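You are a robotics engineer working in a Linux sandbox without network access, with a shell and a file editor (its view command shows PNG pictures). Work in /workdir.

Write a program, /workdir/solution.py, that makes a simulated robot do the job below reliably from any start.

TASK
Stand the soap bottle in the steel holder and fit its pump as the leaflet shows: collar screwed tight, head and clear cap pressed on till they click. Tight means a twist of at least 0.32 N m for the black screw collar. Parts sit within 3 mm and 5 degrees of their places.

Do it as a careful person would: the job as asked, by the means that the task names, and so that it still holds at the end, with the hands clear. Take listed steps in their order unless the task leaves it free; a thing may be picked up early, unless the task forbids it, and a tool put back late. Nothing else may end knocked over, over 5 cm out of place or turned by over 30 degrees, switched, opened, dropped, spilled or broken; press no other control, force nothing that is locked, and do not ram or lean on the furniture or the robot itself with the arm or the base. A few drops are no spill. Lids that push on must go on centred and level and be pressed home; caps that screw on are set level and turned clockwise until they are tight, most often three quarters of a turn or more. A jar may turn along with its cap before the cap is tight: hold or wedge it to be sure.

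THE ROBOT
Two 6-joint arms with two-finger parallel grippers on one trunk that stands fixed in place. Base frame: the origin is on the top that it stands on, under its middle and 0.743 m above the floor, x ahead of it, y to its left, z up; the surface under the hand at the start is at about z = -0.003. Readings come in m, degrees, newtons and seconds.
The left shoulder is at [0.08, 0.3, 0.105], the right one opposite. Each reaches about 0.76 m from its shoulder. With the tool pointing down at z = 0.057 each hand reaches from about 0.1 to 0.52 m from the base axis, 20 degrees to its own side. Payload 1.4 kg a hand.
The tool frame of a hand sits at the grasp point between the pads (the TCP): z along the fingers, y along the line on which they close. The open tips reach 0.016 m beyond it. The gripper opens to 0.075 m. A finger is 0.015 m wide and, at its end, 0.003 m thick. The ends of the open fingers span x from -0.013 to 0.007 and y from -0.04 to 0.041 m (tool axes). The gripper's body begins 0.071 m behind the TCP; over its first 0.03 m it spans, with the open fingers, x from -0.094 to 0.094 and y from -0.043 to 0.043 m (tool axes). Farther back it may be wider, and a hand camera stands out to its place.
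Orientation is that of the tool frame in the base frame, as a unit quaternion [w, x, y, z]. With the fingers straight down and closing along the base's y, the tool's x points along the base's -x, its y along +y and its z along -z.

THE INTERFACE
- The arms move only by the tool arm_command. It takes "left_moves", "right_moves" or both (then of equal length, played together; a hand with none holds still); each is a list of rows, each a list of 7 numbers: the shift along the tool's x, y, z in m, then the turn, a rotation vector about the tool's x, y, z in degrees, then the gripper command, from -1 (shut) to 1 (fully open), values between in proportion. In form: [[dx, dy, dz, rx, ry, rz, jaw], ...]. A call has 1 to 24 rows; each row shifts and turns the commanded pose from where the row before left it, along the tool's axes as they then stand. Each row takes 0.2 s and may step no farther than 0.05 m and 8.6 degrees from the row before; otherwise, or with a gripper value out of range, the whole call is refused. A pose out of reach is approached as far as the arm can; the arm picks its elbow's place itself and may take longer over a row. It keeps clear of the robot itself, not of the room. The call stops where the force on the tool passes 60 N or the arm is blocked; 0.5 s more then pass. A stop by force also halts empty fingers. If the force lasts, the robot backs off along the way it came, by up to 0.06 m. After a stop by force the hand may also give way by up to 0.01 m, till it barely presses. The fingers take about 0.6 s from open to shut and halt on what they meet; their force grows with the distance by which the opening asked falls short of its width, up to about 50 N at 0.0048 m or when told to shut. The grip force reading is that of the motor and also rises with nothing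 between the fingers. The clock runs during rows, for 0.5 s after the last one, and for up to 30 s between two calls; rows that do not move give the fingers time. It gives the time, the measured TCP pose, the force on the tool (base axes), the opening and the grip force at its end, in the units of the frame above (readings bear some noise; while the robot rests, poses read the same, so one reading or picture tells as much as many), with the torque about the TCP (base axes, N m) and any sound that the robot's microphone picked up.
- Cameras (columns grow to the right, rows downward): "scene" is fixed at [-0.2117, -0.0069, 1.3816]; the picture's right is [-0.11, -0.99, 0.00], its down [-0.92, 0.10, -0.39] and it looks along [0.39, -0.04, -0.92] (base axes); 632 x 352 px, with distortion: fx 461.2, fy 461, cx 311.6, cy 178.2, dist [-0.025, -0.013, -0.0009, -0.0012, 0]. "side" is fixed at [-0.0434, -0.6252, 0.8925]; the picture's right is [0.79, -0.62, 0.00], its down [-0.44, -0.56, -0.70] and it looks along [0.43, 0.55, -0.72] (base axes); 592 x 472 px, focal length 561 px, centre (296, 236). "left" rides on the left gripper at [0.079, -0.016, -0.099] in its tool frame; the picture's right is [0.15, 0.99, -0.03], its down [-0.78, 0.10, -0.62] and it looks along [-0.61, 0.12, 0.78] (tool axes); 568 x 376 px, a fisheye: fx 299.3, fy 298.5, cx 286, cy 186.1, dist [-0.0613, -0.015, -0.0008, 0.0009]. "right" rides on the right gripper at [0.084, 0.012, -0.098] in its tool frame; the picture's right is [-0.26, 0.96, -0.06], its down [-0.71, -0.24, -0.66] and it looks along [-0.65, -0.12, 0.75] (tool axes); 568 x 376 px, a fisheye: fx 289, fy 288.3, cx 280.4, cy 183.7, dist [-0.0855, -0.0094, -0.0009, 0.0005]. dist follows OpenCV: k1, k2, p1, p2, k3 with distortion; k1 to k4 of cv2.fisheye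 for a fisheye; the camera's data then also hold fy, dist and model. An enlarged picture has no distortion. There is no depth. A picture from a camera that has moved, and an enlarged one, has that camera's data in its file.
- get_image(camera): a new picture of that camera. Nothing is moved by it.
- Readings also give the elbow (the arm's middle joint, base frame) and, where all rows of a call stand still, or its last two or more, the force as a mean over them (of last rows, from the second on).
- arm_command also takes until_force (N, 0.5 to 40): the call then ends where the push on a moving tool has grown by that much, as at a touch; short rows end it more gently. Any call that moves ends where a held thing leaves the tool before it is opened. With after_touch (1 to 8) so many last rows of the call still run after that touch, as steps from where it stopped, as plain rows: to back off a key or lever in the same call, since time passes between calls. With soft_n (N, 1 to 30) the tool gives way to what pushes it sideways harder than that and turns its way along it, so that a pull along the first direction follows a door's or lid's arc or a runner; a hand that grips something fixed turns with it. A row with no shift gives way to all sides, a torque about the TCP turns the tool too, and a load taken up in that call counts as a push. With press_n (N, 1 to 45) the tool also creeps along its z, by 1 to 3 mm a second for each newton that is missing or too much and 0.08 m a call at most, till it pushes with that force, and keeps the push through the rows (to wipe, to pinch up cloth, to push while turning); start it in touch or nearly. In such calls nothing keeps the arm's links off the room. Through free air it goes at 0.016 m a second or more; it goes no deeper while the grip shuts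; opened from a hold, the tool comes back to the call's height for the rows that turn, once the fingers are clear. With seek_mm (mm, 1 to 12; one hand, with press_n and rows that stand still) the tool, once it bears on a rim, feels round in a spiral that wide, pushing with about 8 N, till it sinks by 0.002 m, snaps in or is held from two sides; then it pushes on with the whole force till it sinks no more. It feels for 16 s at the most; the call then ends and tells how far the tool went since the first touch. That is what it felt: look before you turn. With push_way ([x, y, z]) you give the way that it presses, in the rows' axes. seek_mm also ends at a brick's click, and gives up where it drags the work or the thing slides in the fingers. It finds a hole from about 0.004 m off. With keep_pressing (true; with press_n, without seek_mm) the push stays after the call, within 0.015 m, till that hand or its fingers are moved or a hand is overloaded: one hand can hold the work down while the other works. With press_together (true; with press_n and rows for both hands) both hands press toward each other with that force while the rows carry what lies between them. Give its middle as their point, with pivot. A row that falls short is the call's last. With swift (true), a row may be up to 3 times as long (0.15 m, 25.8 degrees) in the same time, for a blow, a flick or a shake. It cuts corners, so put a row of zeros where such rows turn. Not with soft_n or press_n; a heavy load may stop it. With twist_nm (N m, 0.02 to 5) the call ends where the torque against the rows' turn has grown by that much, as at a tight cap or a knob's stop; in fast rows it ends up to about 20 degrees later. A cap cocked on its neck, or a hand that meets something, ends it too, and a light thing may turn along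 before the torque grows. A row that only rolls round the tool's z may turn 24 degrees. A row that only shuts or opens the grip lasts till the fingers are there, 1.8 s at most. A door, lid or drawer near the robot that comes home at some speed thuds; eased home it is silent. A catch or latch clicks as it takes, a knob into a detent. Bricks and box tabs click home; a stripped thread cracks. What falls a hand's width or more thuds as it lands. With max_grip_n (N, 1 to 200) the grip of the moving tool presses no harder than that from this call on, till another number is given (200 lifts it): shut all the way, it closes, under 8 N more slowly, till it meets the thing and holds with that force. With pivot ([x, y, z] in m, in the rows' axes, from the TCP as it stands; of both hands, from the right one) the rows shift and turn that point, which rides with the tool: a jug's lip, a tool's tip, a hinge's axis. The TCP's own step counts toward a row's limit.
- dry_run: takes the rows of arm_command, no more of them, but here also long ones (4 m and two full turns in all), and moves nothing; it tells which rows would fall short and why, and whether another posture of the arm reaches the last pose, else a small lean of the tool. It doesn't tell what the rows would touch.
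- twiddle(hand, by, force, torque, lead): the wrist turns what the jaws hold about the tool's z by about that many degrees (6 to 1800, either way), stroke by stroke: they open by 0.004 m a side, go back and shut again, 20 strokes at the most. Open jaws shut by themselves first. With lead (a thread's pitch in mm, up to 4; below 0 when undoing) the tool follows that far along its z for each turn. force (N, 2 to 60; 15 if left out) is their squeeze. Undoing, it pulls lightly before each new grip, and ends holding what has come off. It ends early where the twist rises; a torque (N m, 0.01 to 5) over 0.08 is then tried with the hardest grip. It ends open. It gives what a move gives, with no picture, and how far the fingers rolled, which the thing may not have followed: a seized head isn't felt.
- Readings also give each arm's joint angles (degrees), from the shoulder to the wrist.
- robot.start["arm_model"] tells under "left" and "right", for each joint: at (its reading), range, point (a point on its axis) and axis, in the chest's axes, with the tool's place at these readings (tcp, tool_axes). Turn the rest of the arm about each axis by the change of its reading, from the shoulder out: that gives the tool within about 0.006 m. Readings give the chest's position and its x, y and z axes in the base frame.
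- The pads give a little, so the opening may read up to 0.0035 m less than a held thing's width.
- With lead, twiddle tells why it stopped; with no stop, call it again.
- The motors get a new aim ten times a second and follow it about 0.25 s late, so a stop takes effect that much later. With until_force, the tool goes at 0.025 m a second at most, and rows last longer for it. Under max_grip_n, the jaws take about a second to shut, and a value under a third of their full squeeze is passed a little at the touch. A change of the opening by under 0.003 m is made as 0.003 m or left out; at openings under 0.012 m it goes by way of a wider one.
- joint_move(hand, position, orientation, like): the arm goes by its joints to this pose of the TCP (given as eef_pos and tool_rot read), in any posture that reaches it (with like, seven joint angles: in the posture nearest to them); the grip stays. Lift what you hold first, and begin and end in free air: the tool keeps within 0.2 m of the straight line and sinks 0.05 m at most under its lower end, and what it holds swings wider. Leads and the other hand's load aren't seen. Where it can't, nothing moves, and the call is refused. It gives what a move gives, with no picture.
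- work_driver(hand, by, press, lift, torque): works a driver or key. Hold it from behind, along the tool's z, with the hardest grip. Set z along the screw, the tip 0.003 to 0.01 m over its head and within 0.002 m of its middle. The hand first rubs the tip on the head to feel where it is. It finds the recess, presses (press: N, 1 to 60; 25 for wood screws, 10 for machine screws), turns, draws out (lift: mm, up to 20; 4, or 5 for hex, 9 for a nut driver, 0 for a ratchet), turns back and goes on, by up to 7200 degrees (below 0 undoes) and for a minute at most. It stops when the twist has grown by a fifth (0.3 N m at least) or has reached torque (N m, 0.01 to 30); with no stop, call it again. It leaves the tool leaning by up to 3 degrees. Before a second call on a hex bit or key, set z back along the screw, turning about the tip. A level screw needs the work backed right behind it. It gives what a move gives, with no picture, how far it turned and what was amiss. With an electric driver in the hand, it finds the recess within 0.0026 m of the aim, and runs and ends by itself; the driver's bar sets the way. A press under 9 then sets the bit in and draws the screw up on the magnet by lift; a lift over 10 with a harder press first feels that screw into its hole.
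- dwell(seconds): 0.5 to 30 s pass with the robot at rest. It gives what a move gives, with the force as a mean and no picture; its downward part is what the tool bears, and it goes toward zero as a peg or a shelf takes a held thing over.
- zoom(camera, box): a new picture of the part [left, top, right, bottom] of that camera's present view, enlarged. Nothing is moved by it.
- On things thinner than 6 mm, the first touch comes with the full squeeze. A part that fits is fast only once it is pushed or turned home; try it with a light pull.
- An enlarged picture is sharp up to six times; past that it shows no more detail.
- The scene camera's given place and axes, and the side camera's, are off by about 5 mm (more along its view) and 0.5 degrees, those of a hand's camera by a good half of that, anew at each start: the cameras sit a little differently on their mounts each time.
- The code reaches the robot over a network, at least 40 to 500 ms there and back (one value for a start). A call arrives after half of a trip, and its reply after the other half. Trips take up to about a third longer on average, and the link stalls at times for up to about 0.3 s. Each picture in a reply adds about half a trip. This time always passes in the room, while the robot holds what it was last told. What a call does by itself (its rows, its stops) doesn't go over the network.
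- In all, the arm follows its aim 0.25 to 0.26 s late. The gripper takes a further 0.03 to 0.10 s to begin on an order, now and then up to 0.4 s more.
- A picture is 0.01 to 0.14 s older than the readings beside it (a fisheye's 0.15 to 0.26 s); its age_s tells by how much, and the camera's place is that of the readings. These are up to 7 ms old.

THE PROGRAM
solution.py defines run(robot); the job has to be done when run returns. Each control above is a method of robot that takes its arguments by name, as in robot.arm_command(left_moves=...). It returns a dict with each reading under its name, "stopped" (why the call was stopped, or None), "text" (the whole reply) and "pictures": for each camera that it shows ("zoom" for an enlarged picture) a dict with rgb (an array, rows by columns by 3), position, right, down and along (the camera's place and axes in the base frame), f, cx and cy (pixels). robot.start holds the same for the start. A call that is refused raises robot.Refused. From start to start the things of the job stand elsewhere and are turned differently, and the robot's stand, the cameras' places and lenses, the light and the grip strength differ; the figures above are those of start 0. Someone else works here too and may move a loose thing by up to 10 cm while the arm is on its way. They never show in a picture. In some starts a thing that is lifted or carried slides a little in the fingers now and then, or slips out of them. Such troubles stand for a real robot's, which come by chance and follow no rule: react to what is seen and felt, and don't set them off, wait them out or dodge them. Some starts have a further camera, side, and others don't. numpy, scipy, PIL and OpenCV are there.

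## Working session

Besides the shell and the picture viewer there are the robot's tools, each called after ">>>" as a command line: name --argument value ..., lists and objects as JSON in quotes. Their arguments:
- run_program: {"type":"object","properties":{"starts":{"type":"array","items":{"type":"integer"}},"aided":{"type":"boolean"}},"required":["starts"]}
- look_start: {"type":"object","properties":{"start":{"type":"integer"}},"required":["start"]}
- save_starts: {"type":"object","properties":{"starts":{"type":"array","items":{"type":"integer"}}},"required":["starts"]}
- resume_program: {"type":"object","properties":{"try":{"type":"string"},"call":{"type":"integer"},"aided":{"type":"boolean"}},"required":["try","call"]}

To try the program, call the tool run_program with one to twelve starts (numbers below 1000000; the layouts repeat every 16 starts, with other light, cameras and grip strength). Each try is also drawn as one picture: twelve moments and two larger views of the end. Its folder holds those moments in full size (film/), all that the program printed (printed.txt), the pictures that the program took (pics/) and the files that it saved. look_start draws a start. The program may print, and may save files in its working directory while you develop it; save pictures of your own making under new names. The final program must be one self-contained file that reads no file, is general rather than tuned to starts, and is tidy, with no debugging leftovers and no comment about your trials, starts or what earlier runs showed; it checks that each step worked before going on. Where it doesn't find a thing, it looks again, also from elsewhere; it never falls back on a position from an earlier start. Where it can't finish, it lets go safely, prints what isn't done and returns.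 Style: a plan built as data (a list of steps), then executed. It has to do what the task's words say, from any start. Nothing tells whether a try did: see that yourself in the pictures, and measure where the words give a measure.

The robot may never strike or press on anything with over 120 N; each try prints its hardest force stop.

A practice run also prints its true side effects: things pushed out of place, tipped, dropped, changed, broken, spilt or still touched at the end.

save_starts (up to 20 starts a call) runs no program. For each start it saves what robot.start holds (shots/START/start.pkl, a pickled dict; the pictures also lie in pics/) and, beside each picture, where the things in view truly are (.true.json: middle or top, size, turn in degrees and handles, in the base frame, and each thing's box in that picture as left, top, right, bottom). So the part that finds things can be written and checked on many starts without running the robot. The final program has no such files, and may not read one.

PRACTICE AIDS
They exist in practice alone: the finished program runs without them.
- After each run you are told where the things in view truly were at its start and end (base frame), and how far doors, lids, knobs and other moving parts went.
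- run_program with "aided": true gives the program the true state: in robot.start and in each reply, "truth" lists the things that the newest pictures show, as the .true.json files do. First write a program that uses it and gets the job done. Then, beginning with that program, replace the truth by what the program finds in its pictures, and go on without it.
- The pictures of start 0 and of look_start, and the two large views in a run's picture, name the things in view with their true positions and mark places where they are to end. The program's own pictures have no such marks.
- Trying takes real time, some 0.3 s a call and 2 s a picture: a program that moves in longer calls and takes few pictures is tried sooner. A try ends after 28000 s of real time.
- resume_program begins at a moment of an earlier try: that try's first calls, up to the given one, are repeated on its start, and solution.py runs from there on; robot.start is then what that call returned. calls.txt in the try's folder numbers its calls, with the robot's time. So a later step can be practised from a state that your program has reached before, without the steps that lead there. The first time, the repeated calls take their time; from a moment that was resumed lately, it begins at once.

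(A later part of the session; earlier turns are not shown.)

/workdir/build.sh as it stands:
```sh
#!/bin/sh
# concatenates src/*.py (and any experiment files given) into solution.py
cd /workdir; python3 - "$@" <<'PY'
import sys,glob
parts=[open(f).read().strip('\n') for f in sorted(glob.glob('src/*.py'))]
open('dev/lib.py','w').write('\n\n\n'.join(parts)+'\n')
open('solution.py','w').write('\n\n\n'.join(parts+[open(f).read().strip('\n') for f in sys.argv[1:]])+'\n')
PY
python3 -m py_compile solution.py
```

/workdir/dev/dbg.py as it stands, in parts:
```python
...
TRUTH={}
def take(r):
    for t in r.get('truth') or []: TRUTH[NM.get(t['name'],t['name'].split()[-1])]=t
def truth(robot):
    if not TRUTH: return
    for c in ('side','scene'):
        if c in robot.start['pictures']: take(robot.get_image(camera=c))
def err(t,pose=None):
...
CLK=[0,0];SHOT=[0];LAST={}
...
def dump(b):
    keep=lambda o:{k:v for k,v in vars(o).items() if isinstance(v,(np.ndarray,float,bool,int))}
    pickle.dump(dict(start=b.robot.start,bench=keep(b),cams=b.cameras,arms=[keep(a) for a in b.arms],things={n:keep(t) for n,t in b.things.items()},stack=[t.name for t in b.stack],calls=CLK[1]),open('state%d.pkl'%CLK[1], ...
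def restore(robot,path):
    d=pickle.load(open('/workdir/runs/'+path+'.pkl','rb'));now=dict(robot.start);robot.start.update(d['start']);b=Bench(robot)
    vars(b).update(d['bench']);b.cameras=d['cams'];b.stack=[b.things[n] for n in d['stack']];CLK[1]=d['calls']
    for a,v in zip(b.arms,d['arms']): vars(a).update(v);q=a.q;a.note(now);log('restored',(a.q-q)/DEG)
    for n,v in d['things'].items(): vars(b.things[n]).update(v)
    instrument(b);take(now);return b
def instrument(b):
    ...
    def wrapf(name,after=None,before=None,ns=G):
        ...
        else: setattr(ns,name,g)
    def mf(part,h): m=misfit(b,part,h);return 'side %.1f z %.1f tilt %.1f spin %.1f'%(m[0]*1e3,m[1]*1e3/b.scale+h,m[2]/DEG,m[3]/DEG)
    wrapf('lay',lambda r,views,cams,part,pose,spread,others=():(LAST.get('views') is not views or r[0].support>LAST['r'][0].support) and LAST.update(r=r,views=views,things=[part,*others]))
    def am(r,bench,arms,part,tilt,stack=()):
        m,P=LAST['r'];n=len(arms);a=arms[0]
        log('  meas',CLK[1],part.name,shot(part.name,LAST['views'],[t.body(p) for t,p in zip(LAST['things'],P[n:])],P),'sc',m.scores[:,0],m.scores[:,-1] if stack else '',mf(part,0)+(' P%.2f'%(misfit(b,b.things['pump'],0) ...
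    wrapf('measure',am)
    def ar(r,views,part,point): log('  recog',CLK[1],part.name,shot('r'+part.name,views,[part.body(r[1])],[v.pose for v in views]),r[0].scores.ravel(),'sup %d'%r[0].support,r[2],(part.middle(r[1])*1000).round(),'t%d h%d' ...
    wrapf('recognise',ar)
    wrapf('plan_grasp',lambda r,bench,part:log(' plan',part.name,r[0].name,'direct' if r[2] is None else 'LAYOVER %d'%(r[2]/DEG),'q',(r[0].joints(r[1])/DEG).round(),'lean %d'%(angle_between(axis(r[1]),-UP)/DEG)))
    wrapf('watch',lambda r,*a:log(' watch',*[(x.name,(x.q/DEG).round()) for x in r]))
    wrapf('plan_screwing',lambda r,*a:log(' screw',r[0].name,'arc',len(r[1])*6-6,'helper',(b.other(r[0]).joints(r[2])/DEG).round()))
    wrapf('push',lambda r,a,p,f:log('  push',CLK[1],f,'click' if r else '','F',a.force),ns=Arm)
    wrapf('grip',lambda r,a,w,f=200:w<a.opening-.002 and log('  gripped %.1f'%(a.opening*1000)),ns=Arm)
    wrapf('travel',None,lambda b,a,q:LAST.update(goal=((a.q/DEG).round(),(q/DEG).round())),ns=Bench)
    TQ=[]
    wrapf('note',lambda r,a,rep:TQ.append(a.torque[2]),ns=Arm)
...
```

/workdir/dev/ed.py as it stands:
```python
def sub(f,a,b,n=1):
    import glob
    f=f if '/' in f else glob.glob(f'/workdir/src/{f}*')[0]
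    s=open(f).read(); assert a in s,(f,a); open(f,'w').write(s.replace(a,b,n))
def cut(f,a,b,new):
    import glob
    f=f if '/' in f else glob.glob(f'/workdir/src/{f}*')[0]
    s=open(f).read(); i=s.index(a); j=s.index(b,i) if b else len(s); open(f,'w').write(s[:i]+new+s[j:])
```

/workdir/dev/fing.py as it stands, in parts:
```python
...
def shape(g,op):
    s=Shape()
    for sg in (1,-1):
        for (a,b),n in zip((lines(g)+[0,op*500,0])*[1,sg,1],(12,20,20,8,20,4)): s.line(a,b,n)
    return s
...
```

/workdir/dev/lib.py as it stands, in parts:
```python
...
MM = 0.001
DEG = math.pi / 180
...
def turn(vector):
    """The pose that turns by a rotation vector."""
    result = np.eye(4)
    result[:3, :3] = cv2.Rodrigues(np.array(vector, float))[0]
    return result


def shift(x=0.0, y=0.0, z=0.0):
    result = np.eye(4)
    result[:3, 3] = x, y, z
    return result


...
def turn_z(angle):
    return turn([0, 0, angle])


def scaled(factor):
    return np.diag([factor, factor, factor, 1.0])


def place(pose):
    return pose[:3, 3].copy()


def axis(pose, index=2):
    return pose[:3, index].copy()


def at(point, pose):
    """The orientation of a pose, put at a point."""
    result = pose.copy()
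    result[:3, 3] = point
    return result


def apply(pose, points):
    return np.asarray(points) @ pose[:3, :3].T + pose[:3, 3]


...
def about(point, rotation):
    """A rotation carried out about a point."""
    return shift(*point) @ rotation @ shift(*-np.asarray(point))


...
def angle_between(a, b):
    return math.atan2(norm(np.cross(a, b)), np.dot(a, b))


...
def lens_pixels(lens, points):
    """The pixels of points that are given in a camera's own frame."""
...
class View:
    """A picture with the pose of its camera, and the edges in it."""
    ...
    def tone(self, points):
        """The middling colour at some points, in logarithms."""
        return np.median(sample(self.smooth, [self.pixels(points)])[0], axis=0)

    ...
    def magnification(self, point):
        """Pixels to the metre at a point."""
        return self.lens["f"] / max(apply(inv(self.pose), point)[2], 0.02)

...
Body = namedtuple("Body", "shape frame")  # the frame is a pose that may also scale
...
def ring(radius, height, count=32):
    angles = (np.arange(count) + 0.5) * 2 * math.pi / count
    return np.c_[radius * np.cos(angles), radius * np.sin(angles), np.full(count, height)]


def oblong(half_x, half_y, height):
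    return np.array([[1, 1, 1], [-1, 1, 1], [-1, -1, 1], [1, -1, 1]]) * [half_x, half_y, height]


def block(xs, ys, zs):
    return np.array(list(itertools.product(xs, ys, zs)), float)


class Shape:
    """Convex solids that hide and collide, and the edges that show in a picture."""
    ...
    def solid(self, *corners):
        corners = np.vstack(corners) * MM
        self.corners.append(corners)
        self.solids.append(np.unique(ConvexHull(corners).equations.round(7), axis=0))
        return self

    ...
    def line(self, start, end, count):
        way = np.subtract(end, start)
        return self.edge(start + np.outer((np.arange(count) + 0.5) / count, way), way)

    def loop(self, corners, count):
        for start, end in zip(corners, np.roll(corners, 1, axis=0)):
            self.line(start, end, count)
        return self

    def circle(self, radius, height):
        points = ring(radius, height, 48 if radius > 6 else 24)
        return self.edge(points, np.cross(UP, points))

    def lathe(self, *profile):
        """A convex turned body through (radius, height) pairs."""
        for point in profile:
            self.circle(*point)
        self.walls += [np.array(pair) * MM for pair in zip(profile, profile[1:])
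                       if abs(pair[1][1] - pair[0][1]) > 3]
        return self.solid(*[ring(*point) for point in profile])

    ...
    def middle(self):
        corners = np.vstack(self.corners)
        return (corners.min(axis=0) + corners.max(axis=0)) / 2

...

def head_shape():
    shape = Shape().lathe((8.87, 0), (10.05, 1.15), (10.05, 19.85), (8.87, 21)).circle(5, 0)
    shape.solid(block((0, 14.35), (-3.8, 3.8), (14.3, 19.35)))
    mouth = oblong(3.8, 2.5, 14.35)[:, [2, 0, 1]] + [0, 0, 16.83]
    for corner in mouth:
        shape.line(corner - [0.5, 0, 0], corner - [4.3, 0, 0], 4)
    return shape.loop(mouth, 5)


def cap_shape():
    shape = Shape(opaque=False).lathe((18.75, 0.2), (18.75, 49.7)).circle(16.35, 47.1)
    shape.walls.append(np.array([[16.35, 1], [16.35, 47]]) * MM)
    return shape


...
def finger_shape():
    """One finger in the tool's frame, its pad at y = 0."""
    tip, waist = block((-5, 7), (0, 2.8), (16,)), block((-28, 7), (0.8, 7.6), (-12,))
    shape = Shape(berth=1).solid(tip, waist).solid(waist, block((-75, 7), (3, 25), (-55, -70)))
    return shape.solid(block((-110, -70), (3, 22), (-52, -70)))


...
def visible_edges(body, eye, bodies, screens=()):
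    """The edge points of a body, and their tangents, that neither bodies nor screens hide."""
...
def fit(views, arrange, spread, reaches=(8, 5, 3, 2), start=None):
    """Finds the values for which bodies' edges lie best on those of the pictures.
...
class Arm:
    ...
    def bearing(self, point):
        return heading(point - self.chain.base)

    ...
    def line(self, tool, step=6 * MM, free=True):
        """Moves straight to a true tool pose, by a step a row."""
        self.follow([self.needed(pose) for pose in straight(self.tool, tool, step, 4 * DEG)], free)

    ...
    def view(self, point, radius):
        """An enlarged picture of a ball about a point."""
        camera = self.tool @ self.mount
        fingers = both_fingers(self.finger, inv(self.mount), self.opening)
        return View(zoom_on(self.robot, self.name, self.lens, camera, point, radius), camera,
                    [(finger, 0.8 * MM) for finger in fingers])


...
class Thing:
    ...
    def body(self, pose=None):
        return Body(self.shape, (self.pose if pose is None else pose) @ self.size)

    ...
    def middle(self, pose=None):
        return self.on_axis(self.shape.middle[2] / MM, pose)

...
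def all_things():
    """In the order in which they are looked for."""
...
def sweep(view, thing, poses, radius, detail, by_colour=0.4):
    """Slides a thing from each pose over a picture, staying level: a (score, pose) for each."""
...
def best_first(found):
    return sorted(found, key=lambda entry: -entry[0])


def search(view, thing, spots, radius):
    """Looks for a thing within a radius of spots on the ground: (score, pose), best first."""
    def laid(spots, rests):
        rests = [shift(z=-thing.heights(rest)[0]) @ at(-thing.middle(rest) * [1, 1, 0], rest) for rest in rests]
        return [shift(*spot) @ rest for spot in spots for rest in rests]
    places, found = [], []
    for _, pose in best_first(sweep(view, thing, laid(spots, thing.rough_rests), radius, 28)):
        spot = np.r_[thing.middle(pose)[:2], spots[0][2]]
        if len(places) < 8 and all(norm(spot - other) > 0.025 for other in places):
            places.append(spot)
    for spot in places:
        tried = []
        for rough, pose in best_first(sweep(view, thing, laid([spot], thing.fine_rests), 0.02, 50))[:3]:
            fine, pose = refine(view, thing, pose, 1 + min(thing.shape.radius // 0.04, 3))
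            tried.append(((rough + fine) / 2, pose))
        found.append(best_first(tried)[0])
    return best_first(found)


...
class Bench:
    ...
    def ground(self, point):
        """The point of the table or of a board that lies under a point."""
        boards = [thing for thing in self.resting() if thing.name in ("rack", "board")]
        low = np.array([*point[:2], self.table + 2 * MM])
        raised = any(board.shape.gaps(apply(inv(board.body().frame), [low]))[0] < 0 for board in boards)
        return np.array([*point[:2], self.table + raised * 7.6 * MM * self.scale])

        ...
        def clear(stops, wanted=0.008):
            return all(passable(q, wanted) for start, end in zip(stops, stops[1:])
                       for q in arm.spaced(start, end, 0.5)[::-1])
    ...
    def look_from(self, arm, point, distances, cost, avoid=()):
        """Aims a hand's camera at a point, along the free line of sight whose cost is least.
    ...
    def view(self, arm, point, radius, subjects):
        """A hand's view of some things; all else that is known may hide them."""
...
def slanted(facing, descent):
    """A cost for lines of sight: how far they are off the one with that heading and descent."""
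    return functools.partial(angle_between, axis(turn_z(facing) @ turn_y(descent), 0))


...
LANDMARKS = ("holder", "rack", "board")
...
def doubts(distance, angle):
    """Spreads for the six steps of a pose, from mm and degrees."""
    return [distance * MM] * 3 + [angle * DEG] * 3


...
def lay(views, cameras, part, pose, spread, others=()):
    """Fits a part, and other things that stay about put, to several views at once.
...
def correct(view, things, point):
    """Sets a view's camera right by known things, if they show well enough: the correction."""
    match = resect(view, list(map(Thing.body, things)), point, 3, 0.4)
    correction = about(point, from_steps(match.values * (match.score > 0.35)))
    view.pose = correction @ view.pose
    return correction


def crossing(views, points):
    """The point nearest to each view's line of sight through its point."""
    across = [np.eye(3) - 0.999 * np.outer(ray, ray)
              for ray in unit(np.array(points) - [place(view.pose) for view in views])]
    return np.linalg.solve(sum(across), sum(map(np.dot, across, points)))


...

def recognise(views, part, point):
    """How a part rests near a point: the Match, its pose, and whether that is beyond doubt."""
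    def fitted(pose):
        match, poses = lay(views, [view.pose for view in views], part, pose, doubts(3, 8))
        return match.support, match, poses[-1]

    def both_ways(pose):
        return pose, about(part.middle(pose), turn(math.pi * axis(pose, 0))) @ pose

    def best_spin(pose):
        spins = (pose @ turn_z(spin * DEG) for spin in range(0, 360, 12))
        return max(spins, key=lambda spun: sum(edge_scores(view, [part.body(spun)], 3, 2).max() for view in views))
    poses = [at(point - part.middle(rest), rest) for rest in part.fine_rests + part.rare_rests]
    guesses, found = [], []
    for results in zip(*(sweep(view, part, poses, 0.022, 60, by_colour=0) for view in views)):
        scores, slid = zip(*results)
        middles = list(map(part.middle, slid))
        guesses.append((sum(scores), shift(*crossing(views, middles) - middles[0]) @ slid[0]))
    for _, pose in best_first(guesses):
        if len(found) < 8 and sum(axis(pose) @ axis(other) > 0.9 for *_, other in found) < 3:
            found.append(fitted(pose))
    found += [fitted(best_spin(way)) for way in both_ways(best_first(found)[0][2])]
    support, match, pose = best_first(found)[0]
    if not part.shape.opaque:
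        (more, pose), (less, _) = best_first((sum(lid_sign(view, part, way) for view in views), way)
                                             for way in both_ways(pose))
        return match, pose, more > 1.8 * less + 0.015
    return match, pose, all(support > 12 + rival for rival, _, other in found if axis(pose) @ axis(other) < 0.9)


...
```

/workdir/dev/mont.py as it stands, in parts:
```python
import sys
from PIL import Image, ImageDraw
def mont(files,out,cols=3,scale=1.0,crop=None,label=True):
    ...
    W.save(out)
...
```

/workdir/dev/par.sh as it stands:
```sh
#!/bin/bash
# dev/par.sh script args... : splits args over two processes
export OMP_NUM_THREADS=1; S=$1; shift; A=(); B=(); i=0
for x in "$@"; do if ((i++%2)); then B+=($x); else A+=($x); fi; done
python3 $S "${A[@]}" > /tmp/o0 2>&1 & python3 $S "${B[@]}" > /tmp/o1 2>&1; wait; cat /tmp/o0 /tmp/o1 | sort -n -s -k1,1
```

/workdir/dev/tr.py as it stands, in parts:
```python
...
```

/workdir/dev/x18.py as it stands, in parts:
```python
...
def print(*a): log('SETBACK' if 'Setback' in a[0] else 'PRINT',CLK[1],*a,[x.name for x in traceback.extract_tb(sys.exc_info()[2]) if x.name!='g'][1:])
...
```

```bash
cd /workdir && cat dev/sv.py && python3 - <<'E'
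import sys; sys.path.insert(0,'dev')
from ed import *
sub('60','''    places, found = [], []
    for _, pose in best_first(sweep(view, thing, laid(spots, thing.rough_rests), radius, 28)):''','''    detail, most = (28, 8) if thing.shape.opaque else (40, 16)
    places, found = [], []
    for _, pose in best_first(sweep(view, thing, laid(spots, thing.rough_rests), radius, detail)):''')
sub('60','len(places) < 8 and','len(places) < most and')
E
./build.sh; time dev/par.sh dev/sv.py $(seq 0 29) | cut -c1-230
```

```text
"""offline survey test; args 0..29"""
import sys,time,os; sys.path.insert(0,'dev')
from tr import *
import lib
NM=dict(rack='bottle board',board='cap board')
FS=sorted(glob.glob('runs/02[78]*/data.pkl'))
def load(s):
    if s<16:
        d=pickle.load(open(f'data/survey{s}.pkl','rb'));T=short(truths(s));v=level(d,box=(-.05,.7,-.56,.48));Q=[d['q']['left'],d['q']['right']];T={n:T[NM.get(n,n)] for n in all_things()}
    else:
        d=pickle.load(open(FS[s-16],'rb'));T=d['truth0'];v=View(d['plan']['pic'],d['plan']['T']);Q=d['q'];s=int(FS[s-16].split('start')[1].split('/')[0])
    class R: start=dict(pickle.load(open(f'shots/{s%16}/start.pkl','rb')))
    b=Bench(R)
    for a,q in zip(b.arms,Q): a.q=a.parked=np.array(q)
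    L=d['lens'] if 'lens' in d else d['start']['pictures']['scene'];H,W=v.rgb.shape[:2]
    px=lens_pixels(L,apply(inv(camera_pose(L)),v.on_level(np.dstack(np.meshgrid(np.arange(W),np.arange(H))),0)))
    v=level_view(v.rgb.copy(),place(v.pose),1500,np.all((px>0)&(px<np.array(L['rgb'].shape[1::-1])-1),axis=2))
    lib.plan_view=lambda *a:v
    return s,b,next(outlooks(b)),T
SC=[];_bf=lib.best_first
def bf(f): r=_bf(f);SC[:]=r;return r
lib.best_first=bf
if __name__=='__main__':
  for k in map(int,sys.argv[1:]):
    s,b,v,T=load(k);o=[];t0=time.time()
    for n,t in b.things.items():
        p=next(sightings(b,v,t),None);f=list(SC) if n!='pump' else [(1,p)];tr=T[n];c=np.array(tr['centre'])
        if n=='leaflet': c=apply(at(c,turn_z(tr['yaw']*DEG)),-np.array(tr['size'])/2)
        ok=[norm(((place(x[1]) if n=='leaflet' else apply(x[1],t.shape.middle))-c)[:2])<.036 for x in f]
        good=[x for x,g in zip(f,ok) if g];bad=[x for x,g in zip(f,ok) if not g]
        n!='pump' and o.append('%s%s%s/%s'%(n[:2],'' if ok[:1]==[True] else '!!',*['%d'%(100*x[0][0]) if x else '-' for x in (good,bad)]))
        if n=='leaflet': o[-1]+='(%d,%d)'%(norm((place(f[0][1])-c)[:2])*1000,wrap(heading(axis(f[0][1],0))-tr['yaw']*DEG)/DEG)
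        for tag,x in (('F',bad),('T',good)):
            if bad and x and (not good or bad[0][0]>good[0][0]-.06) and (tag=='F' or not ok[0]) and n!='rack':
                im=v.rgb.copy();B=t.body(x[0][1]);P=v.pixels(apply(B.frame,visible_edges(B,place(v.pose),[B],v.screens(v.pose))[0]));r=220 if n=='leaflet' else 110 if n=='bottle' else 75
                im=cv2.resize(cv2.getRectSubPix(im,(2*r,2*r),tuple(P.mean(0))),(200,200),interpolation=cv2.INTER_AREA)
                for u in ((P-P.mean(0))*100/r+100)[::2]: cv2.circle(im,tuple(u.astype(int)),0,(255,0,0),-1)
                cv2.putText(im,'%d %s %s %d'%(s,n[:3],tag,x[0][0]*100),(2,14),0,.5,(255,255,0));cv2.imwrite(f'/tmp/fp/{n}_{k}_{tag}.png',im[...,::-1])
        if good: t.pose=good[0][1];P=t.shape.points;print(n,*(v.tone(apply(t.pose,.6*P+.4*P.mean(0)))-v.ground_tone),file=open('/tmp/tones','a'));v.leave_out(t.body())
    print(k,s,*o,'%.0fs'%(time.time()-t0),flush=True)
0 0 le52/43(6,-1) ho85/20 ra74/45 bo87/31 bo63/27 co64/37 he73/37 ca61/36 22s
1 1 le70/44(9,0) ho78/25 ra75/40 bo74/31 bo65/33 co74/23 he72/35 ca62/36 22s
2 2 le70/38(7,0) ho56/30 ra65/41 bo84/- bo55/28 co57/35 he69/37 ca60/44 21s
3 3 le77/45(12,0) ho78/26 ra71/51 bo80/- bo55/27 co75/24 he63/43 ca53/33 23s
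4 4 le74/38(1,-2) ho72/30 ra75/49 bo92/- bo51/27 co73/21 he79/55 ca60/37 25s
5 5 le66/39(12,0) ho75/21 ra67/44 bo81/- bo76/29 co73/47 he69/46 ca52/41 20s
6 6 le72/43(12,0) ho77/24 ra67/52 bo86/42 bo60/41 co74/39 he71/49 ca55/43 25s
7 7 le63/35(15,-2) ho59/35 ra75/48 bo82/37 bo67/33 co73/45 he68/42 ca59/42 26s
8 8 le77/45(3,0) ho73/23 ra79/46 bo89/22 bo73/30 co78/35 he75/41 ca71/35 20s
9 9 le70/-(9,0) ho67/23 ra79/38 bo71/- bo50/28 co67/36 he68/43 ca54/41 24s
10 10 le68/49(11,0) ho67/24 ra73/47 bo79/52 bo66/27 co81/55 he67/41 ca51/37 26s
11 11 le80/46(8,0) ho84/23 ra70/42 bo85/- bo67/29 co66/27 he65/38 ca59/55 20s
12 12 le78/50(10,0) ho82/33 ra70/51 bo92/33 bo51/29 co65/36 he74/52 ca70/30 26s
13 13 le60/44(8,0) ho83/42 ra69/46 bo76/50 bo46/31 co69/47 he65/53 ca42/40 25s
14 14 le78/62(4,0) ho60/23 ra66/47 bo82/25 bo50/26 co76/24 he75/49 ca56/31 26s
15 15 le73/32(10,0) ho78/24 ra69/56 bo79/- bo57/29 co65/27 he53/47 ca57/41 20s
16 16 le59/40(6,0) ho83/22 ra73/51 bo96/58 bo60/28 co70/38 he68/47 ca58/35 20s
17 30 le61/38(2,0) ho40/23 ra59/49 bo78/33 bo42/28 co73/47 he67/39 ca48/35 25s
18 17 le64/48(23,0) ho79/23 ra74/47 bo68/35 bo71/33 co77/39 he74/37 ca!!44/51 23s
19 18 le67/42(11,-2) ho48/22 ra68/41 bo81/45 bo56/32 co55/45 he67/47 ca64/35 25s
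20 19 le66/44(4,0) ho71/26 ra74/43 bo74/43 bo65/27 co64/34 he46/39 ca61/40 26s
21 20 le70/44(3,0) ho69/37 ra74/51 bo92/38 bo58/32 co76/25 he73/44 ca56/38 20s
22 21 le72/32(4,0) ho85/21 ra72/42 bo81/- bo58/32 co77/31 he75/47 ca50/39 23s
23 22 le72/42(18,0) ho69/24 ra68/50 bo85/57 bo57/29 co62/29 he72/47 ca59/33 25s
24 23 le64/35(15,-2) ho66/23 ra80/44 bo85/29 bo60/30 co72/23 he67/40 ca45/36 24s
25 24 le68/39(13,0) ho50/24 ra76/50 bo85/49 bo67/29 co71/50 he66/36 ca54/35 26s
26 25 le64/64(33,-7) ho68/27 ra73/46 bo85/57 bo54/27 co59/31 he73/37 ca61/37 20s
27 29 le68/37(4,0) ho70/24 ra68/42 bo81/43 bo62/30 co70/44 he68/41 ca64/33 25s
28 31 le68/39(1,0) ho80/34 ra68/57 bo86/40 bo71/35 co64/32 he59/51 ca52/31 24s
29 46 le74/43(16,0) ho63/25 ra64/46 bo68/56 bo48/32 co70/31 he74/40 ca51/40 26s
real	6m11.544s
user	12m2.289s
sys	0m9.466s
```

```bash
cd /workdir && cat dev/x17.py /tmp/r.py dev/s.sh dev/m.py; grep -n "recog.*head" runs/039_start3/log.txt | cut -c1-200; df -h /workdir | tail -1; du -sh runs
```

```text
def run(robot):
    b=restore(robot,'035_start3/state573');collar=b.things['collar']
    N=[0]
    def rel():
        truth(b.robot);y={n:TRUTH[n]['yaw'] for n in ('holder','bottle','pump','collar')}
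        return 'hold %d bot %d pump %d collar %d'%(y['holder'],y['bottle']-y['holder'],(y['pump']-y['bottle'])%360,(y['collar']-y['bottle'])%360),TRUTH['collar']['centre'][2],TRUTH['pump']['centre'][2]
    def stroke2(arm,centre,angle):
        N[0]+=1;start=arm.tool;sg=-1 if N[0]<3 else 1;log('stroke',N[0],rel(),{k:v for k,v in TRUTH['collar'].items() if k not in('box',)})
        for k in range(1,16):
            arm.follow([arm.needed(about(centre,turn_z(sg*(k-1+s)*2*DEG))@start) for s in (.5,1)],free=False)
            log(k*2,'Tz %.2f'%arm.torque[2],'F',arm.force,*rel())
            if abs(arm.torque[2])>[0,.62,.85,.6][N[0]]: break
        return N[0]>2
    globals()['stroke']=stroke2
    try: screw_tight(b,collar)
    except Exception: log(traceback.format_exc()[-900:])
    state(b)
import sys,time; sys.path.insert(0,'dev')
from tr import *
import lib
np.set_printoptions(precision=2,suppress=True,linewidth=190)
F=finger_shape();L=[];lay0=lib.lay
def lay1(*a):
    r=lay0(*a);L.append(r);return r
lib.lay=lay1
for f in sorted(glob.glob('runs/02[78]*/data.pkl'))[int(sys.argv[1])::2]:
    D=pickle.load(open(f,'rb'));th=all_things();o=[]
    for n,t in th.items(): t.pose,t.size=D['poses'][n]
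    for n in ('bottle','collar','head','cap'):
        S=[s for s in D['shots'] if s['name']==n]
        if not S: continue
        t=th[n];t.size=scaled(D['scale']);t0=time.time()
        V=[View(s['pic'],s['T'],[(b,.8*MM) for b in both_fingers(F,inv(s['mount']),s['opening'])]) for s in S]
        L.clear();c=np.array(S[-1]['truth']['centre']);m,P,sure=recognise(V,t,c)
        riv=max([x[0].support for x in L if abs(axis(x[1][-1])@axis(P))<.9 or (n!='cap' and axis(x[1][-1])@axis(P)<0)],default=0)
        o.append('%s %.2f %d/%d %s t%d/%d e%d %.0fs'%(n[:3],m.score,m.support,riv,'' if sure else 'UNSURE',angle_between(axis(P),UP)/DEG,S[-1]['truth']['tilt'],norm(t.middle(P)-c)*1000,time.time()-t0)+(' MOVED' if norm(c-S[0]['truth']['centre'])>.004 else ''))
    print(f[14:16],*o,sep=' | ',flush=True)
#!/bin/sh
# summary of a run: dev/s.sh 032
cd /workdir; for d in runs/$1_*; do echo "--- $d"; grep -h "^ plan \|^ screw\|not there\|PRINT\|^calib\|MISSED\|!!\|OOR\|Setback\|Error\|SETBACK\|Refused\|stroke.*True\|push.* 48 " $d/log.txt | grep -v raise | sed 's/array//g; s/  */ /g; s/\.\([] ]\)/\1/g' | cut -c1-${2:-130}; grep TRUE $d/log.txt | tail -1 | sed 's/  */ /g'; done
import sys,glob; sys.path.insert(0,'dev')
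from mont import mont
r,s=sys.argv[1].split('_');d=glob.glob(f'runs/{int(r):03d}_start{s}')[0]
mont([glob.glob(f'{d}/m{int(k):03d}_*')[0] for k in sys.argv[4:]],'v/a.png',int(sys.argv[2]),float(sys.argv[3]))
7:  recog 95 head #2 [0.77 0.6 ] sup 154 False [ 379. -226.    0.] t89 h-87
8:  recog 99 head #3 [0.78 0.6  0.65] sup 228 False [ 379. -227.    0.] t89 h-87
9:  recog 102 head #4 [0.73 0.62 0.65] sup 227 True [ 379. -227.   -0.] t90 h92
127:  recog 661 head #64 [0.73 0.69] sup 162 False [ 381. -226.    0.] t89 h-87
128:  recog 667 head #65 [0.75 0.68 0.63] sup 229 True [ 381. -227.    0.] t89 h-87
135:  recog 697 head #70 [0.77 0.75] sup 196 True [ 273. -181.    2.] t179 h-157
142:  recog 730 head #75 [0.72 0.72] sup 166 True [ 305. -167.    1.] t90 h117
149:  recog 769 head #80 [0.73 0.76] sup 173 True [269. 372.   5.] t1 h-13
/dev/vda        252G  4.5G   77G   6% /
2.7G	runs
```

```bash
cd /workdir && python3 - <<'E'
import sys; sys.path.insert(0,'dev')
from ed import *
sub('dev/dbg.py',"    wrapf('recognise',ar)","""    def dr(views,part,point):
        if part.name in('head','cap','collar'):
            truth(b.robot);pickle.dump(dict(name=part.name,point=point,scale=b.scale,truth=TRUTH.get(part.name),ground=b.ground(point),views=[dict(pic=v.lens,T=v.pose,fingers=[r[0].frame for r in v.riders]) for v in views]),open('rec%d_%s.pkl'%(CLK[1],part.name),'wb'))
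    wrapf('recognise',ar,dr)""")
sub('dev/dbg.py',"""        if c in robot.start['pictures']: take(robot.get_image(camera=c))""","""        if c in robot.start['pictures']: take(robot.get_image(camera=c))""")
E
cat > dev/x19.py <<'E'
def run(robot):
    b=restore(robot,'039_start3/state653');part=b.things['head'];point=part.middle();arm=b.arms[1];V=[]
    marks=[b.things[n] for n in LANDMARKS]
    for sw,de in ((-120,50),(-90,35),(-60,45),(-30,35),(0,45),(0,80),(30,35),(60,45),(90,35),(120,50)):
        if b.look_from(arm,point,(.2,.24),slanted(arm.bearing(point)+sw*DEG,de*DEG)):
            c=correct(b.view(arm,point,.12,marks),marks,point);v=b.view(arm,point,part.shape.radius+.022,[part]);v.pose=c@v.pose;V.append(v)
    truth(b.robot)
    pickle.dump(dict(name='head',point=point,scale=b.scale,truth=TRUTH.get('head'),ground=b.ground(point),views=[dict(pic=v.lens,T=v.pose,fingers=[r[0].frame for r in v.riders]) for v in V]),open('many.pkl','wb'))
E
./build.sh dev/dbg.py dev/x19.py
```

```text
(no output)
```

>>> resume_program --try "039_start3" --call 653 --aided true

```text
start 3: the program ran to its end; ended at 823 s after 52 calls; force stops 0; side effects: none; picture: runs/040_start3/film.png
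truly, at the start (base frame, m): steel holder middle [0.347, -0.025, 0.01], turned -172.0 degrees; hand soap bottle middle [0.398, 0.126, 0.054], turned -74.0 degrees; foaming pump middle [0.379, 0.215, 0.074], turned -2.0 degrees; black screw collar middle [0.324, -0.324, 0.014], turned -112.0 degrees; white pump head middle [0.385, -0.228, 0.004], turned 2.0 degrees; clear cap middle [0.188, -0.305, 0.012], turned 0.0 degrees; pump leaflet middle [0.533, -0.291, 0.135], turned -95.0 degrees; bottle board middle [0.336, 0.181, 0.048], turned -89.0 degrees; cap board middle [0.31, -0.314, -0.002], turned -89.0 degrees
truly, at the end (base frame, m): steel holder middle [0.344, -0.025, 0.01], turned -179.0 degrees; hand soap bottle middle [0.344, -0.025, 0.057], turned -179.0 degrees; foaming pump middle [0.344, -0.025, 0.081], turned -61.0 degrees; black screw collar middle [0.344, -0.025, 0.11], turned 5.0 degrees; white pump head middle [0.385, -0.228, 0.004], turned 2.0 degrees; clear cap middle [0.188, -0.305, 0.012], turned 0.0 degrees; cap board middle [0.31, -0.314, -0.002], turned -89.0 degrees; pump leaflet middle [0.533, -0.291, 0.135], turned -95.0 degrees; bottle board middle [0.336, 0.181, 0.048], turned -89.0 degrees
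```

```bash
cd /workdir && ls runs/040_start3 | head -20 && cat > dev/hd.py <<'E'
import sys,time; sys.path.insert(0,'dev')
from tr import *
import lib
np.set_printoptions(precision=2,suppress=True,linewidth=190)
F=finger_shape()
def load(path):
    D=pickle.load(open(path,'rb'));t=all_things()[D['name']];t.size=scaled(D['scale'])
    return D,t,[View(s['pic'],s['T'],[(Body(F,f),.8*MM) for f in s['fingers']]) for s in D['views']]
def crop(v,t,P,cam=None,r=.02,n=300,dots=True):
    cam=v.pose if cam is None else cam;c=lens_pixels(v.lens,apply(inv(cam),t.middle(P)));k=n/(2*r*v.magnification(t.middle(P)))
    im=cv2.warpAffine(v.rgb,np.c_[k*np.eye(2),n/2-k*c],(n,n),flags=cv2.INTER_CUBIC).astype(float);lo,hi=np.percentile(im,[1,99.8]);im=np.uint8(np.clip((im-lo)/(hi-lo),0,1)*255)
    B=t.body(P)
    if dots:
        for u in (lens_pixels(v.lens,apply(inv(cam)@B.frame,visible_edges(B,place(cam),[B])[0]))-c)*k+n/2: cv2.circle(im,tuple(np.round(u*8).astype(int)),8,(255,0,0),-1,cv2.LINE_AA,3)
    return im
def sheet(ims,cols,name='v/a.png'):
    ims=ims+[ims[0]*0]*(-len(ims)%cols);cv2.imwrite(name,np.vstack([np.hstack(ims[i:i+cols]) for i in range(0,len(ims),cols)])[...,::-1])
E
python3 - <<'E'
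import sys; sys.path.insert(0,'dev')
from hd import *
D,t,V=load('runs/040_start3/many.pkl');print(len(V),D['truth'])
P=shift(*D['point']-[0,0,.0105])
sheet([crop(v,t,P,dots=False) for v in V],5)
E
```

```text
calls.txt
film
film.png
log.txt
many.pkl
pics
printed.txt
solution.py
10 {'name': 'white pump head', 'centre': [0.385, -0.228, 0.004], 'size': [0.02, 0.025, 0.021], 'yaw': 2.0, 'tilt': 90, 'foot_top_z': [-0.008, 0.016]}
```

View /workdir/v/a.png

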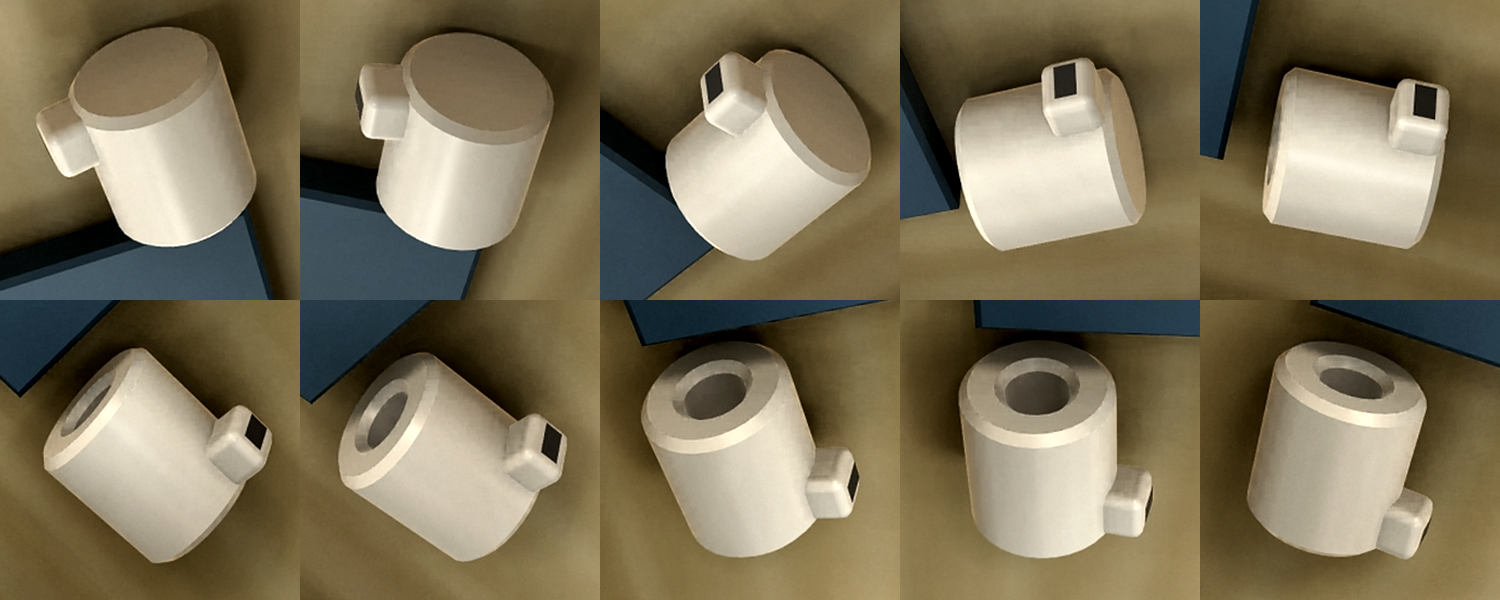

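```bash
cd /workdir && cat > /tmp/h1.py <<'E'
import sys; sys.path.insert(0,'dev')
from hd import *
D,t,V=load('runs/040_start3/many.pkl')
m,P,sure=recognise([V[i] for i in (2,4,7)],t,D['point']);print(m.scores.ravel(),sure,axis(P),axis(P,0))
m,PS=lay(V,[v.pose for v in V],t,P,doubts(3,8));P=PS[-1];C=PS[:-1];print(m.scores.ravel())
mouth=Shape().loop(oblong(2.6,1.4,0)[:,[2,0,1]],8);c1=Shape().circle(5.4,0);c2=Shape().circle(4.1,0)
def arr(v):
    B=t.body(P@turn_z(v[8]));f=B.frame
    return C,[B,Body(mouth,f@shift(.0145+v[0],0,.01683+v[1])@np.diag([1,1+v[2],1+v[3],1])),Body(c1,f@shift(z=v[4])@scaled(1+v[5])),Body(c2,f@shift(z=.0012+v[6])@scaled(1+v[7]))]
s=Shape().lathe((8.87, 0), (10.05, 1.15), (10.05, 19.85), (8.87, 21))
s.solids=[];s.corners=[];s.solid(ring(10.05,1.6),ring(10.05,19.85),ring(8.87,21));s.solid(block((0, 14.35), (-3.8, 3.8), (14.3, 19.35)));t0=t.shape;t.shape=s
m=fit(V,arr,[MM,MM,.2,.2,.3*MM,.1,.5*MM,.1,5*DEG],(6,6,5,4,3,3,2));v=m.values
print(m.scores.T);print('mouth x',14.5+v[0]*1e3,'z',16.83+v[1]*1e3,'half',2.6*(1+v[2]),1.4*(1+v[3]),'c1',5.4*(1+v[5]),v[4]*1e3,'c2',4.1*(1+v[7]),1.2+v[6]*1e3,'spin',v[8]/DEG)
t.shape=t0;P=P@turn_z(v[8]);pickle.dump((P,C),open('/tmp/h1.pkl','wb'))
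sheet([crop(v,t,P,c) for v,c in zip(V,C)],5)
E
python3 /tmp/h1.py
```

```text
[0.74 0.63 0.67] True [-0.04  1.   -0.01] [ 0.8   0.03 -0.6 ]
[0.65 0.69 0.73 0.77 0.63 0.74 0.71 0.71 0.66 0.67]
[[0.7  0.72 0.77 0.75 0.62 0.72 0.69 0.74 0.74 0.69]
 [0.   0.   0.   0.   0.   0.   0.   0.   0.   0.  ]
 [0.   0.   0.   0.04 0.46 0.67 0.66 0.63 0.62 0.64]
 [0.   0.   0.   0.   0.04 0.46 0.45 0.63 0.63 0.49]]
mouth x 14.5 z 16.83 half 2.6 1.4 c1 5.354984938829701 -0.04294361879355063 c2 4.096989489136831 1.079344409201673 spin -0.006170253831157014
```

View /workdir/v/a.png

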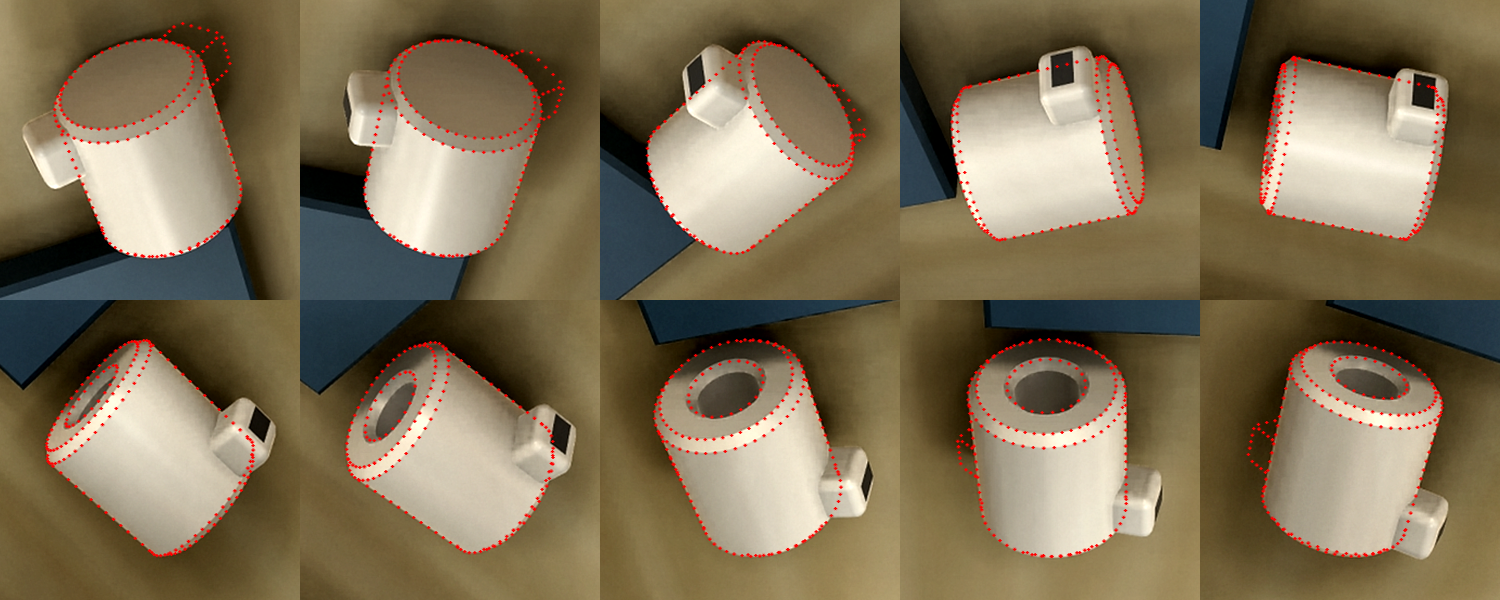

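```bash
cd /workdir && cat > /tmp/h2.py <<'E'
import sys; sys.path.insert(0,'dev')
from hd import *
D,t,V=load('runs/040_start3/many.pkl');P,C=pickle.load(open('/tmp/h1.pkl','rb'))
for v,c in zip(V,C): v.pose=c
mouth=Shape().loop(oblong(2.6,1.4,0)[:,[2,0,1]],8)
sp=min(range(0,360,2),key=lambda a:sum(V[i].tone(apply(t.body(P@turn_z(a*DEG)).frame,block((14.5,),(-2,0,2),(16,17))*MM)).sum() for i in (2,3,4,5,6)));print(sp);P=P@turn_z(sp*DEG)
def arr(v):
    B=t.body(P@turn_z(v[4]));f=B.frame
    return C,[B,Body(mouth,f@shift(.0145+v[0],0,.01683+v[1])@np.diag([1,1+v[2],1+v[3],1]))]
s=Shape().lathe((8.87, 0), (10.05, 1.15), (10.05, 19.85), (8.87, 21));s.solid(block((0, 14.0), (-3.8, 3.8), (14.3, 19.35)));t0=t.shape;t.shape=s
m=fit(V,arr,[MM,MM,.2,.2,5*DEG],(12,10,8,6,6,5,4,3,3,2));v=m.values
print(m.scores.T);print('mouth x',14.5+v[0]*1e3,'z',16.83+v[1]*1e3,'half',2.6*(1+v[2]),1.4*(1+v[3]),'spin',v[4]/DEG)
t.shape=t0;P=P@turn_z(v[4]);pickle.dump((P,C),open('/tmp/h2.pkl','wb'))
t.shape.loop(oblong(2.6*(1+v[2]),1.4*(1+v[3]),14.5+v[0]*1e3)[:,[2,0,1]]+[0,0,16.83+v[1]*1e3],5)
sheet([crop(v,t,P,c) for v,c in zip(V,C)],5)
E
python3 /tmp/h2.py
```

```text
150
[[0.74 0.78 0.8  0.79 0.66 0.82 0.8  0.79 0.77 0.78]
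 [0.72 0.64 0.69 0.76 0.72 0.73 0.74 0.74 0.64 0.64]]
mouth x 14.75948871255265 z 16.80935525454946 half 2.3483046629022626 1.4040630082408405 spin 0.996133421660782
```

View /workdir/v/a.png

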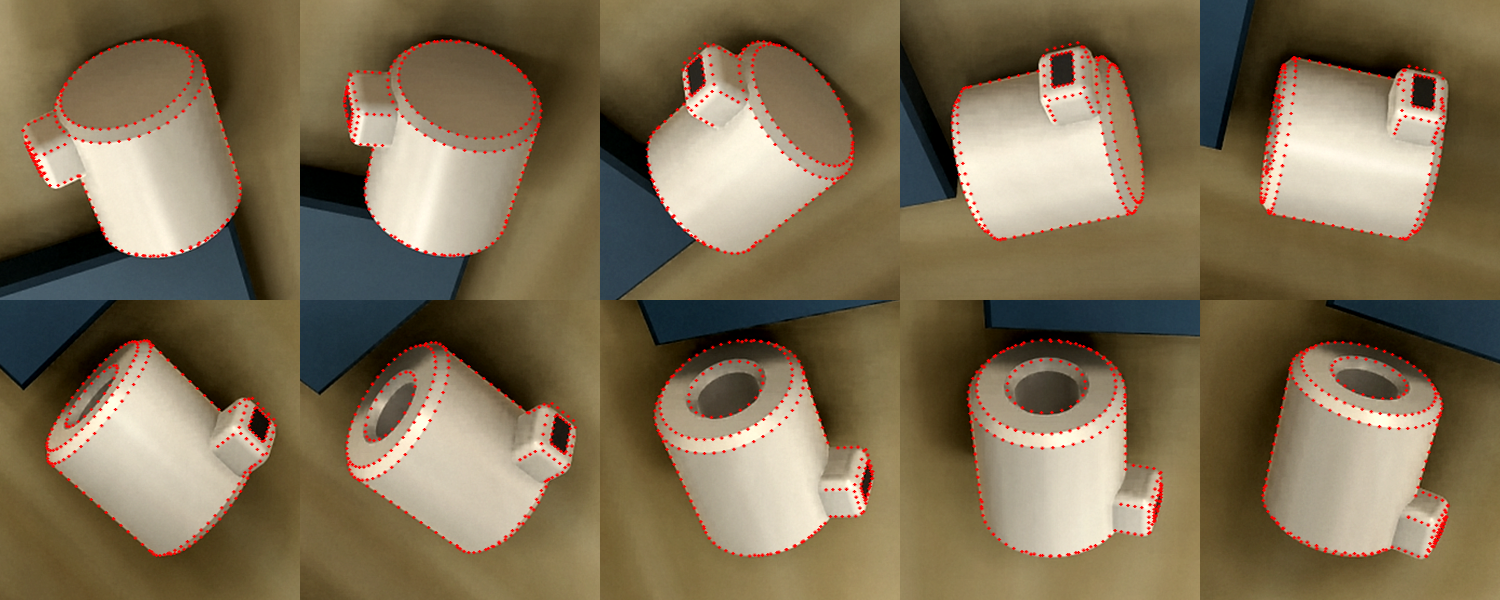

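```bash
cd /workdir && python3 - <<'E'
import sys; sys.path.insert(0,'dev')
from ed import *
cut('40','def head_shape():','\n\ndef cap_shape','''def head_shape():
    shape = Shape().lathe((8.87, 0), (10.05, 1.15), (10.05, 19.85), (8.87, 21)).circle(5.35, 0)
    shape.solid(block((0, 14.35), (-3.8, 3.8), (14.3, 19.35)))
    nozzle, mouth = (oblong(*sides)[:, [2, 0, 1]] + [0, 0, 16.83]
                     for sides in ((3.8, 2.5, 14.35), (2.35, 1.4, 14.75)))
    for corner in nozzle:
        shape.line(corner - [0.5, 0, 0], corner - [4.3, 0, 0], 4)
    return shape.loop(nozzle, 4).loop(mouth, 5)
''')
cut('82','    def fitted(pose):','    if not part.shape.opaque:','''    def fitted(cameras, pose):
        match, (*cameras, pose) = lay(views, cameras, part, pose, doubts(3, 8))
        return match.support, match, cameras, pose

    def both_ways(pose):
        return pose, about(part.middle(pose), turn(math.pi * axis(pose, 0))) @ pose
    poses = [at(point - part.middle(rest), rest) for rest in part.fine_rests + part.rare_rests]
    guesses, found = [], []
    for results in zip(*(sweep(view, part, poses, 0.022, 60, by_colour=0) for view in views)):
        scores, slid = zip(*results)
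        middles = list(map(part.middle, slid))
        guesses.append((sum(scores), shift(*crossing(views, middles) - middles[0]) @ slid[0]))
    for _, pose in best_first(guesses):
        if len(found) < 8 and sum(axis(pose) @ axis(other) > 0.9 for *_, other in found) < 3:
            found.append(fitted([view.pose for view in views], pose))
    *_, cameras, pose = best_first(found)[0]
    found += [fitted(cameras, best_spin(views, cameras, part, way)) for way in both_ways(pose)]
    support, match, _, pose = best_first(found)[0]
''')
sub('82','def recognise(','''def best_spin(views, cameras, part, pose):
    """A part's pose, spun about its axis to where the views bear it out best."""
    def support(spun):
        return fit(views, lambda _: (cameras, [part.body(spun)]), [], ()).support
    return max((pose @ turn_z(spin * DEG) for spin in np.arange(0, 360, 2.5)), key=support)


def recognise(''')
E
./build.sh; cat > /tmp/h3.py <<'E'
import sys; sys.path.insert(0,'dev')
from hd import *
D,t,V=load('runs/040_start3/many.pkl');P0,C=pickle.load(open('/tmp/h2.pkl','rb'))
L=[];lay0=lib.lay
def lay1(*a):
    r=lay0(*a);L.append(r);return r
lib.lay=lay1
prs=[(0,1),(0,2),(0,3),(1,3),(1,4),(2,4),(2,5),(3,4),(3,6),(4,6),(4,7),(5,8),(6,8),(6,9),(7,9),(8,9)]
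for k in map(int,sys.argv[1:]):
    t0=time.time();L.clear();m,P,sure=recognise([V[i] for i in prs[k]],t,D['point'])
    print(k,prs[k],m.scores.ravel(),'%d/%d'%(m.support,max(x[0].support for x in L if axis(x[1][-1])@axis(P)<.9)),sure,*['%d'%(angle_between(axis(P,i),axis(P0,i))/DEG) for i in (2,0)],'%.0fs'%(time.time()-t0))
E
dev/par.sh /tmp/h3.py $(seq 0 15); dev/par.sh /tmp/r.py 0 1
```

```text
Traceback (most recent call last):
  File "/tmp/h3.py", line 10, in <module>
    t0=time.time();L.clear();m,P,sure=recognise([V[i] for i in prs[k]],t,D['point'])
                                      ~~~~~~~~~^^^^^^^^^^^^^^^^^^^^^^^^^^^^^^^^^^^^^
  File "/workdir/dev/lib.py", line 1484, in recognise
    return match, pose, all(support > 12 + rival for rival, _, other in found if axis(pose) @ axis(other) < 0.9)
                        ~~~^^^^^^^^^^^^^^^^^^^^^^^^^^^^^^^^^^^^^^^^^^^^^^^^^^^^^^^^^^^^^^^^^^^^^^^^^^^^^^^^^^^^^
  File "/workdir/dev/lib.py", line 1484, in <genexpr>
    return match, pose, all(support > 12 + rival for rival, _, other in found if axis(pose) @ axis(other) < 0.9)
                                                     ^^^^^^^^^^^^^^^
ValueError: too many values to unpack (expected 3)
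Traceback (most recent call last):
  File "/tmp/h3.py", line 10, in <module>
    t0=time.time();L.clear();m,P,sure=recognise([V[i] for i in prs[k]],t,D['point'])
                                      ~~~~~~~~~^^^^^^^^^^^^^^^^^^^^^^^^^^^^^^^^^^^^^
  File "/workdir/dev/lib.py", line 1484, in recognise
    return match, pose, all(support > 12 + rival for rival, _, other in found if axis(pose) @ axis(other) < 0.9)
                        ~~~^^^^^^^^^^^^^^^^^^^^^^^^^^^^^^^^^^^^^^^^^^^^^^^^^^^^^^^^^^^^^^^^^^^^^^^^^^^^^^^^^^^^^
  File "/workdir/dev/lib.py", line 1484, in <genexpr>
    return match, pose, all(support > 12 + rival for rival, _, other in found if axis(pose) @ axis(other) < 0.9)
                                                     ^^^^^^^^^^^^^^^
ValueError: too many values to unpack (expected 3)
Traceback (most recent call last):
  File "/tmp/r.py", line 17, in <module>
    L.clear();c=np.array(S[-1]['truth']['centre']);m,P,sure=recognise(V,t,c)
                                                            ~~~~~~~~~^^^^^^^
  File "/workdir/dev/lib.py", line 1484, in recognise
    return match, pose, all(support > 12 + rival for rival, _, other in found if axis(pose) @ axis(other) < 0.9)
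                        ~~~^^^^^^^^^^^^^^^^^^^^^^^^^^^^^^^^^^^^^^^^^^^^^^^^^^^^^^^^^^^^^^^^^^^^^^^^^^^^^^^^^^^^^
  File "/workdir/dev/lib.py", line 1484, in <genexpr>
    return match, pose, all(support > 12 + rival for rival, _, other in found if axis(pose) @ axis(other) < 0.9)
                                                     ^^^^^^^^^^^^^^^
ValueError: too many values to unpack (expected 3)
Traceback (most recent call last):
  File "/tmp/r.py", line 17, in <module>
    L.clear();c=np.array(S[-1]['truth']['centre']);m,P,sure=recognise(V,t,c)
                                                            ~~~~~~~~~^^^^^^^
  File "/workdir/dev/lib.py", line 1484, in recognise
    return match, pose, all(support > 12 + rival for rival, _, other in found if axis(pose) @ axis(other) < 0.9)
                        ~~~^^^^^^^^^^^^^^^^^^^^^^^^^^^^^^^^^^^^^^^^^^^^^^^^^^^^^^^^^^^^^^^^^^^^^^^^^^^^^^^^^^^^^
  File "/workdir/dev/lib.py", line 1484, in <genexpr>
    return match, pose, all(support > 12 + rival for rival, _, other in found if axis(pose) @ axis(other) < 0.9)
                                                     ^^^^^^^^^^^^^^^
ValueError: too many values to unpack (expected 3)
```

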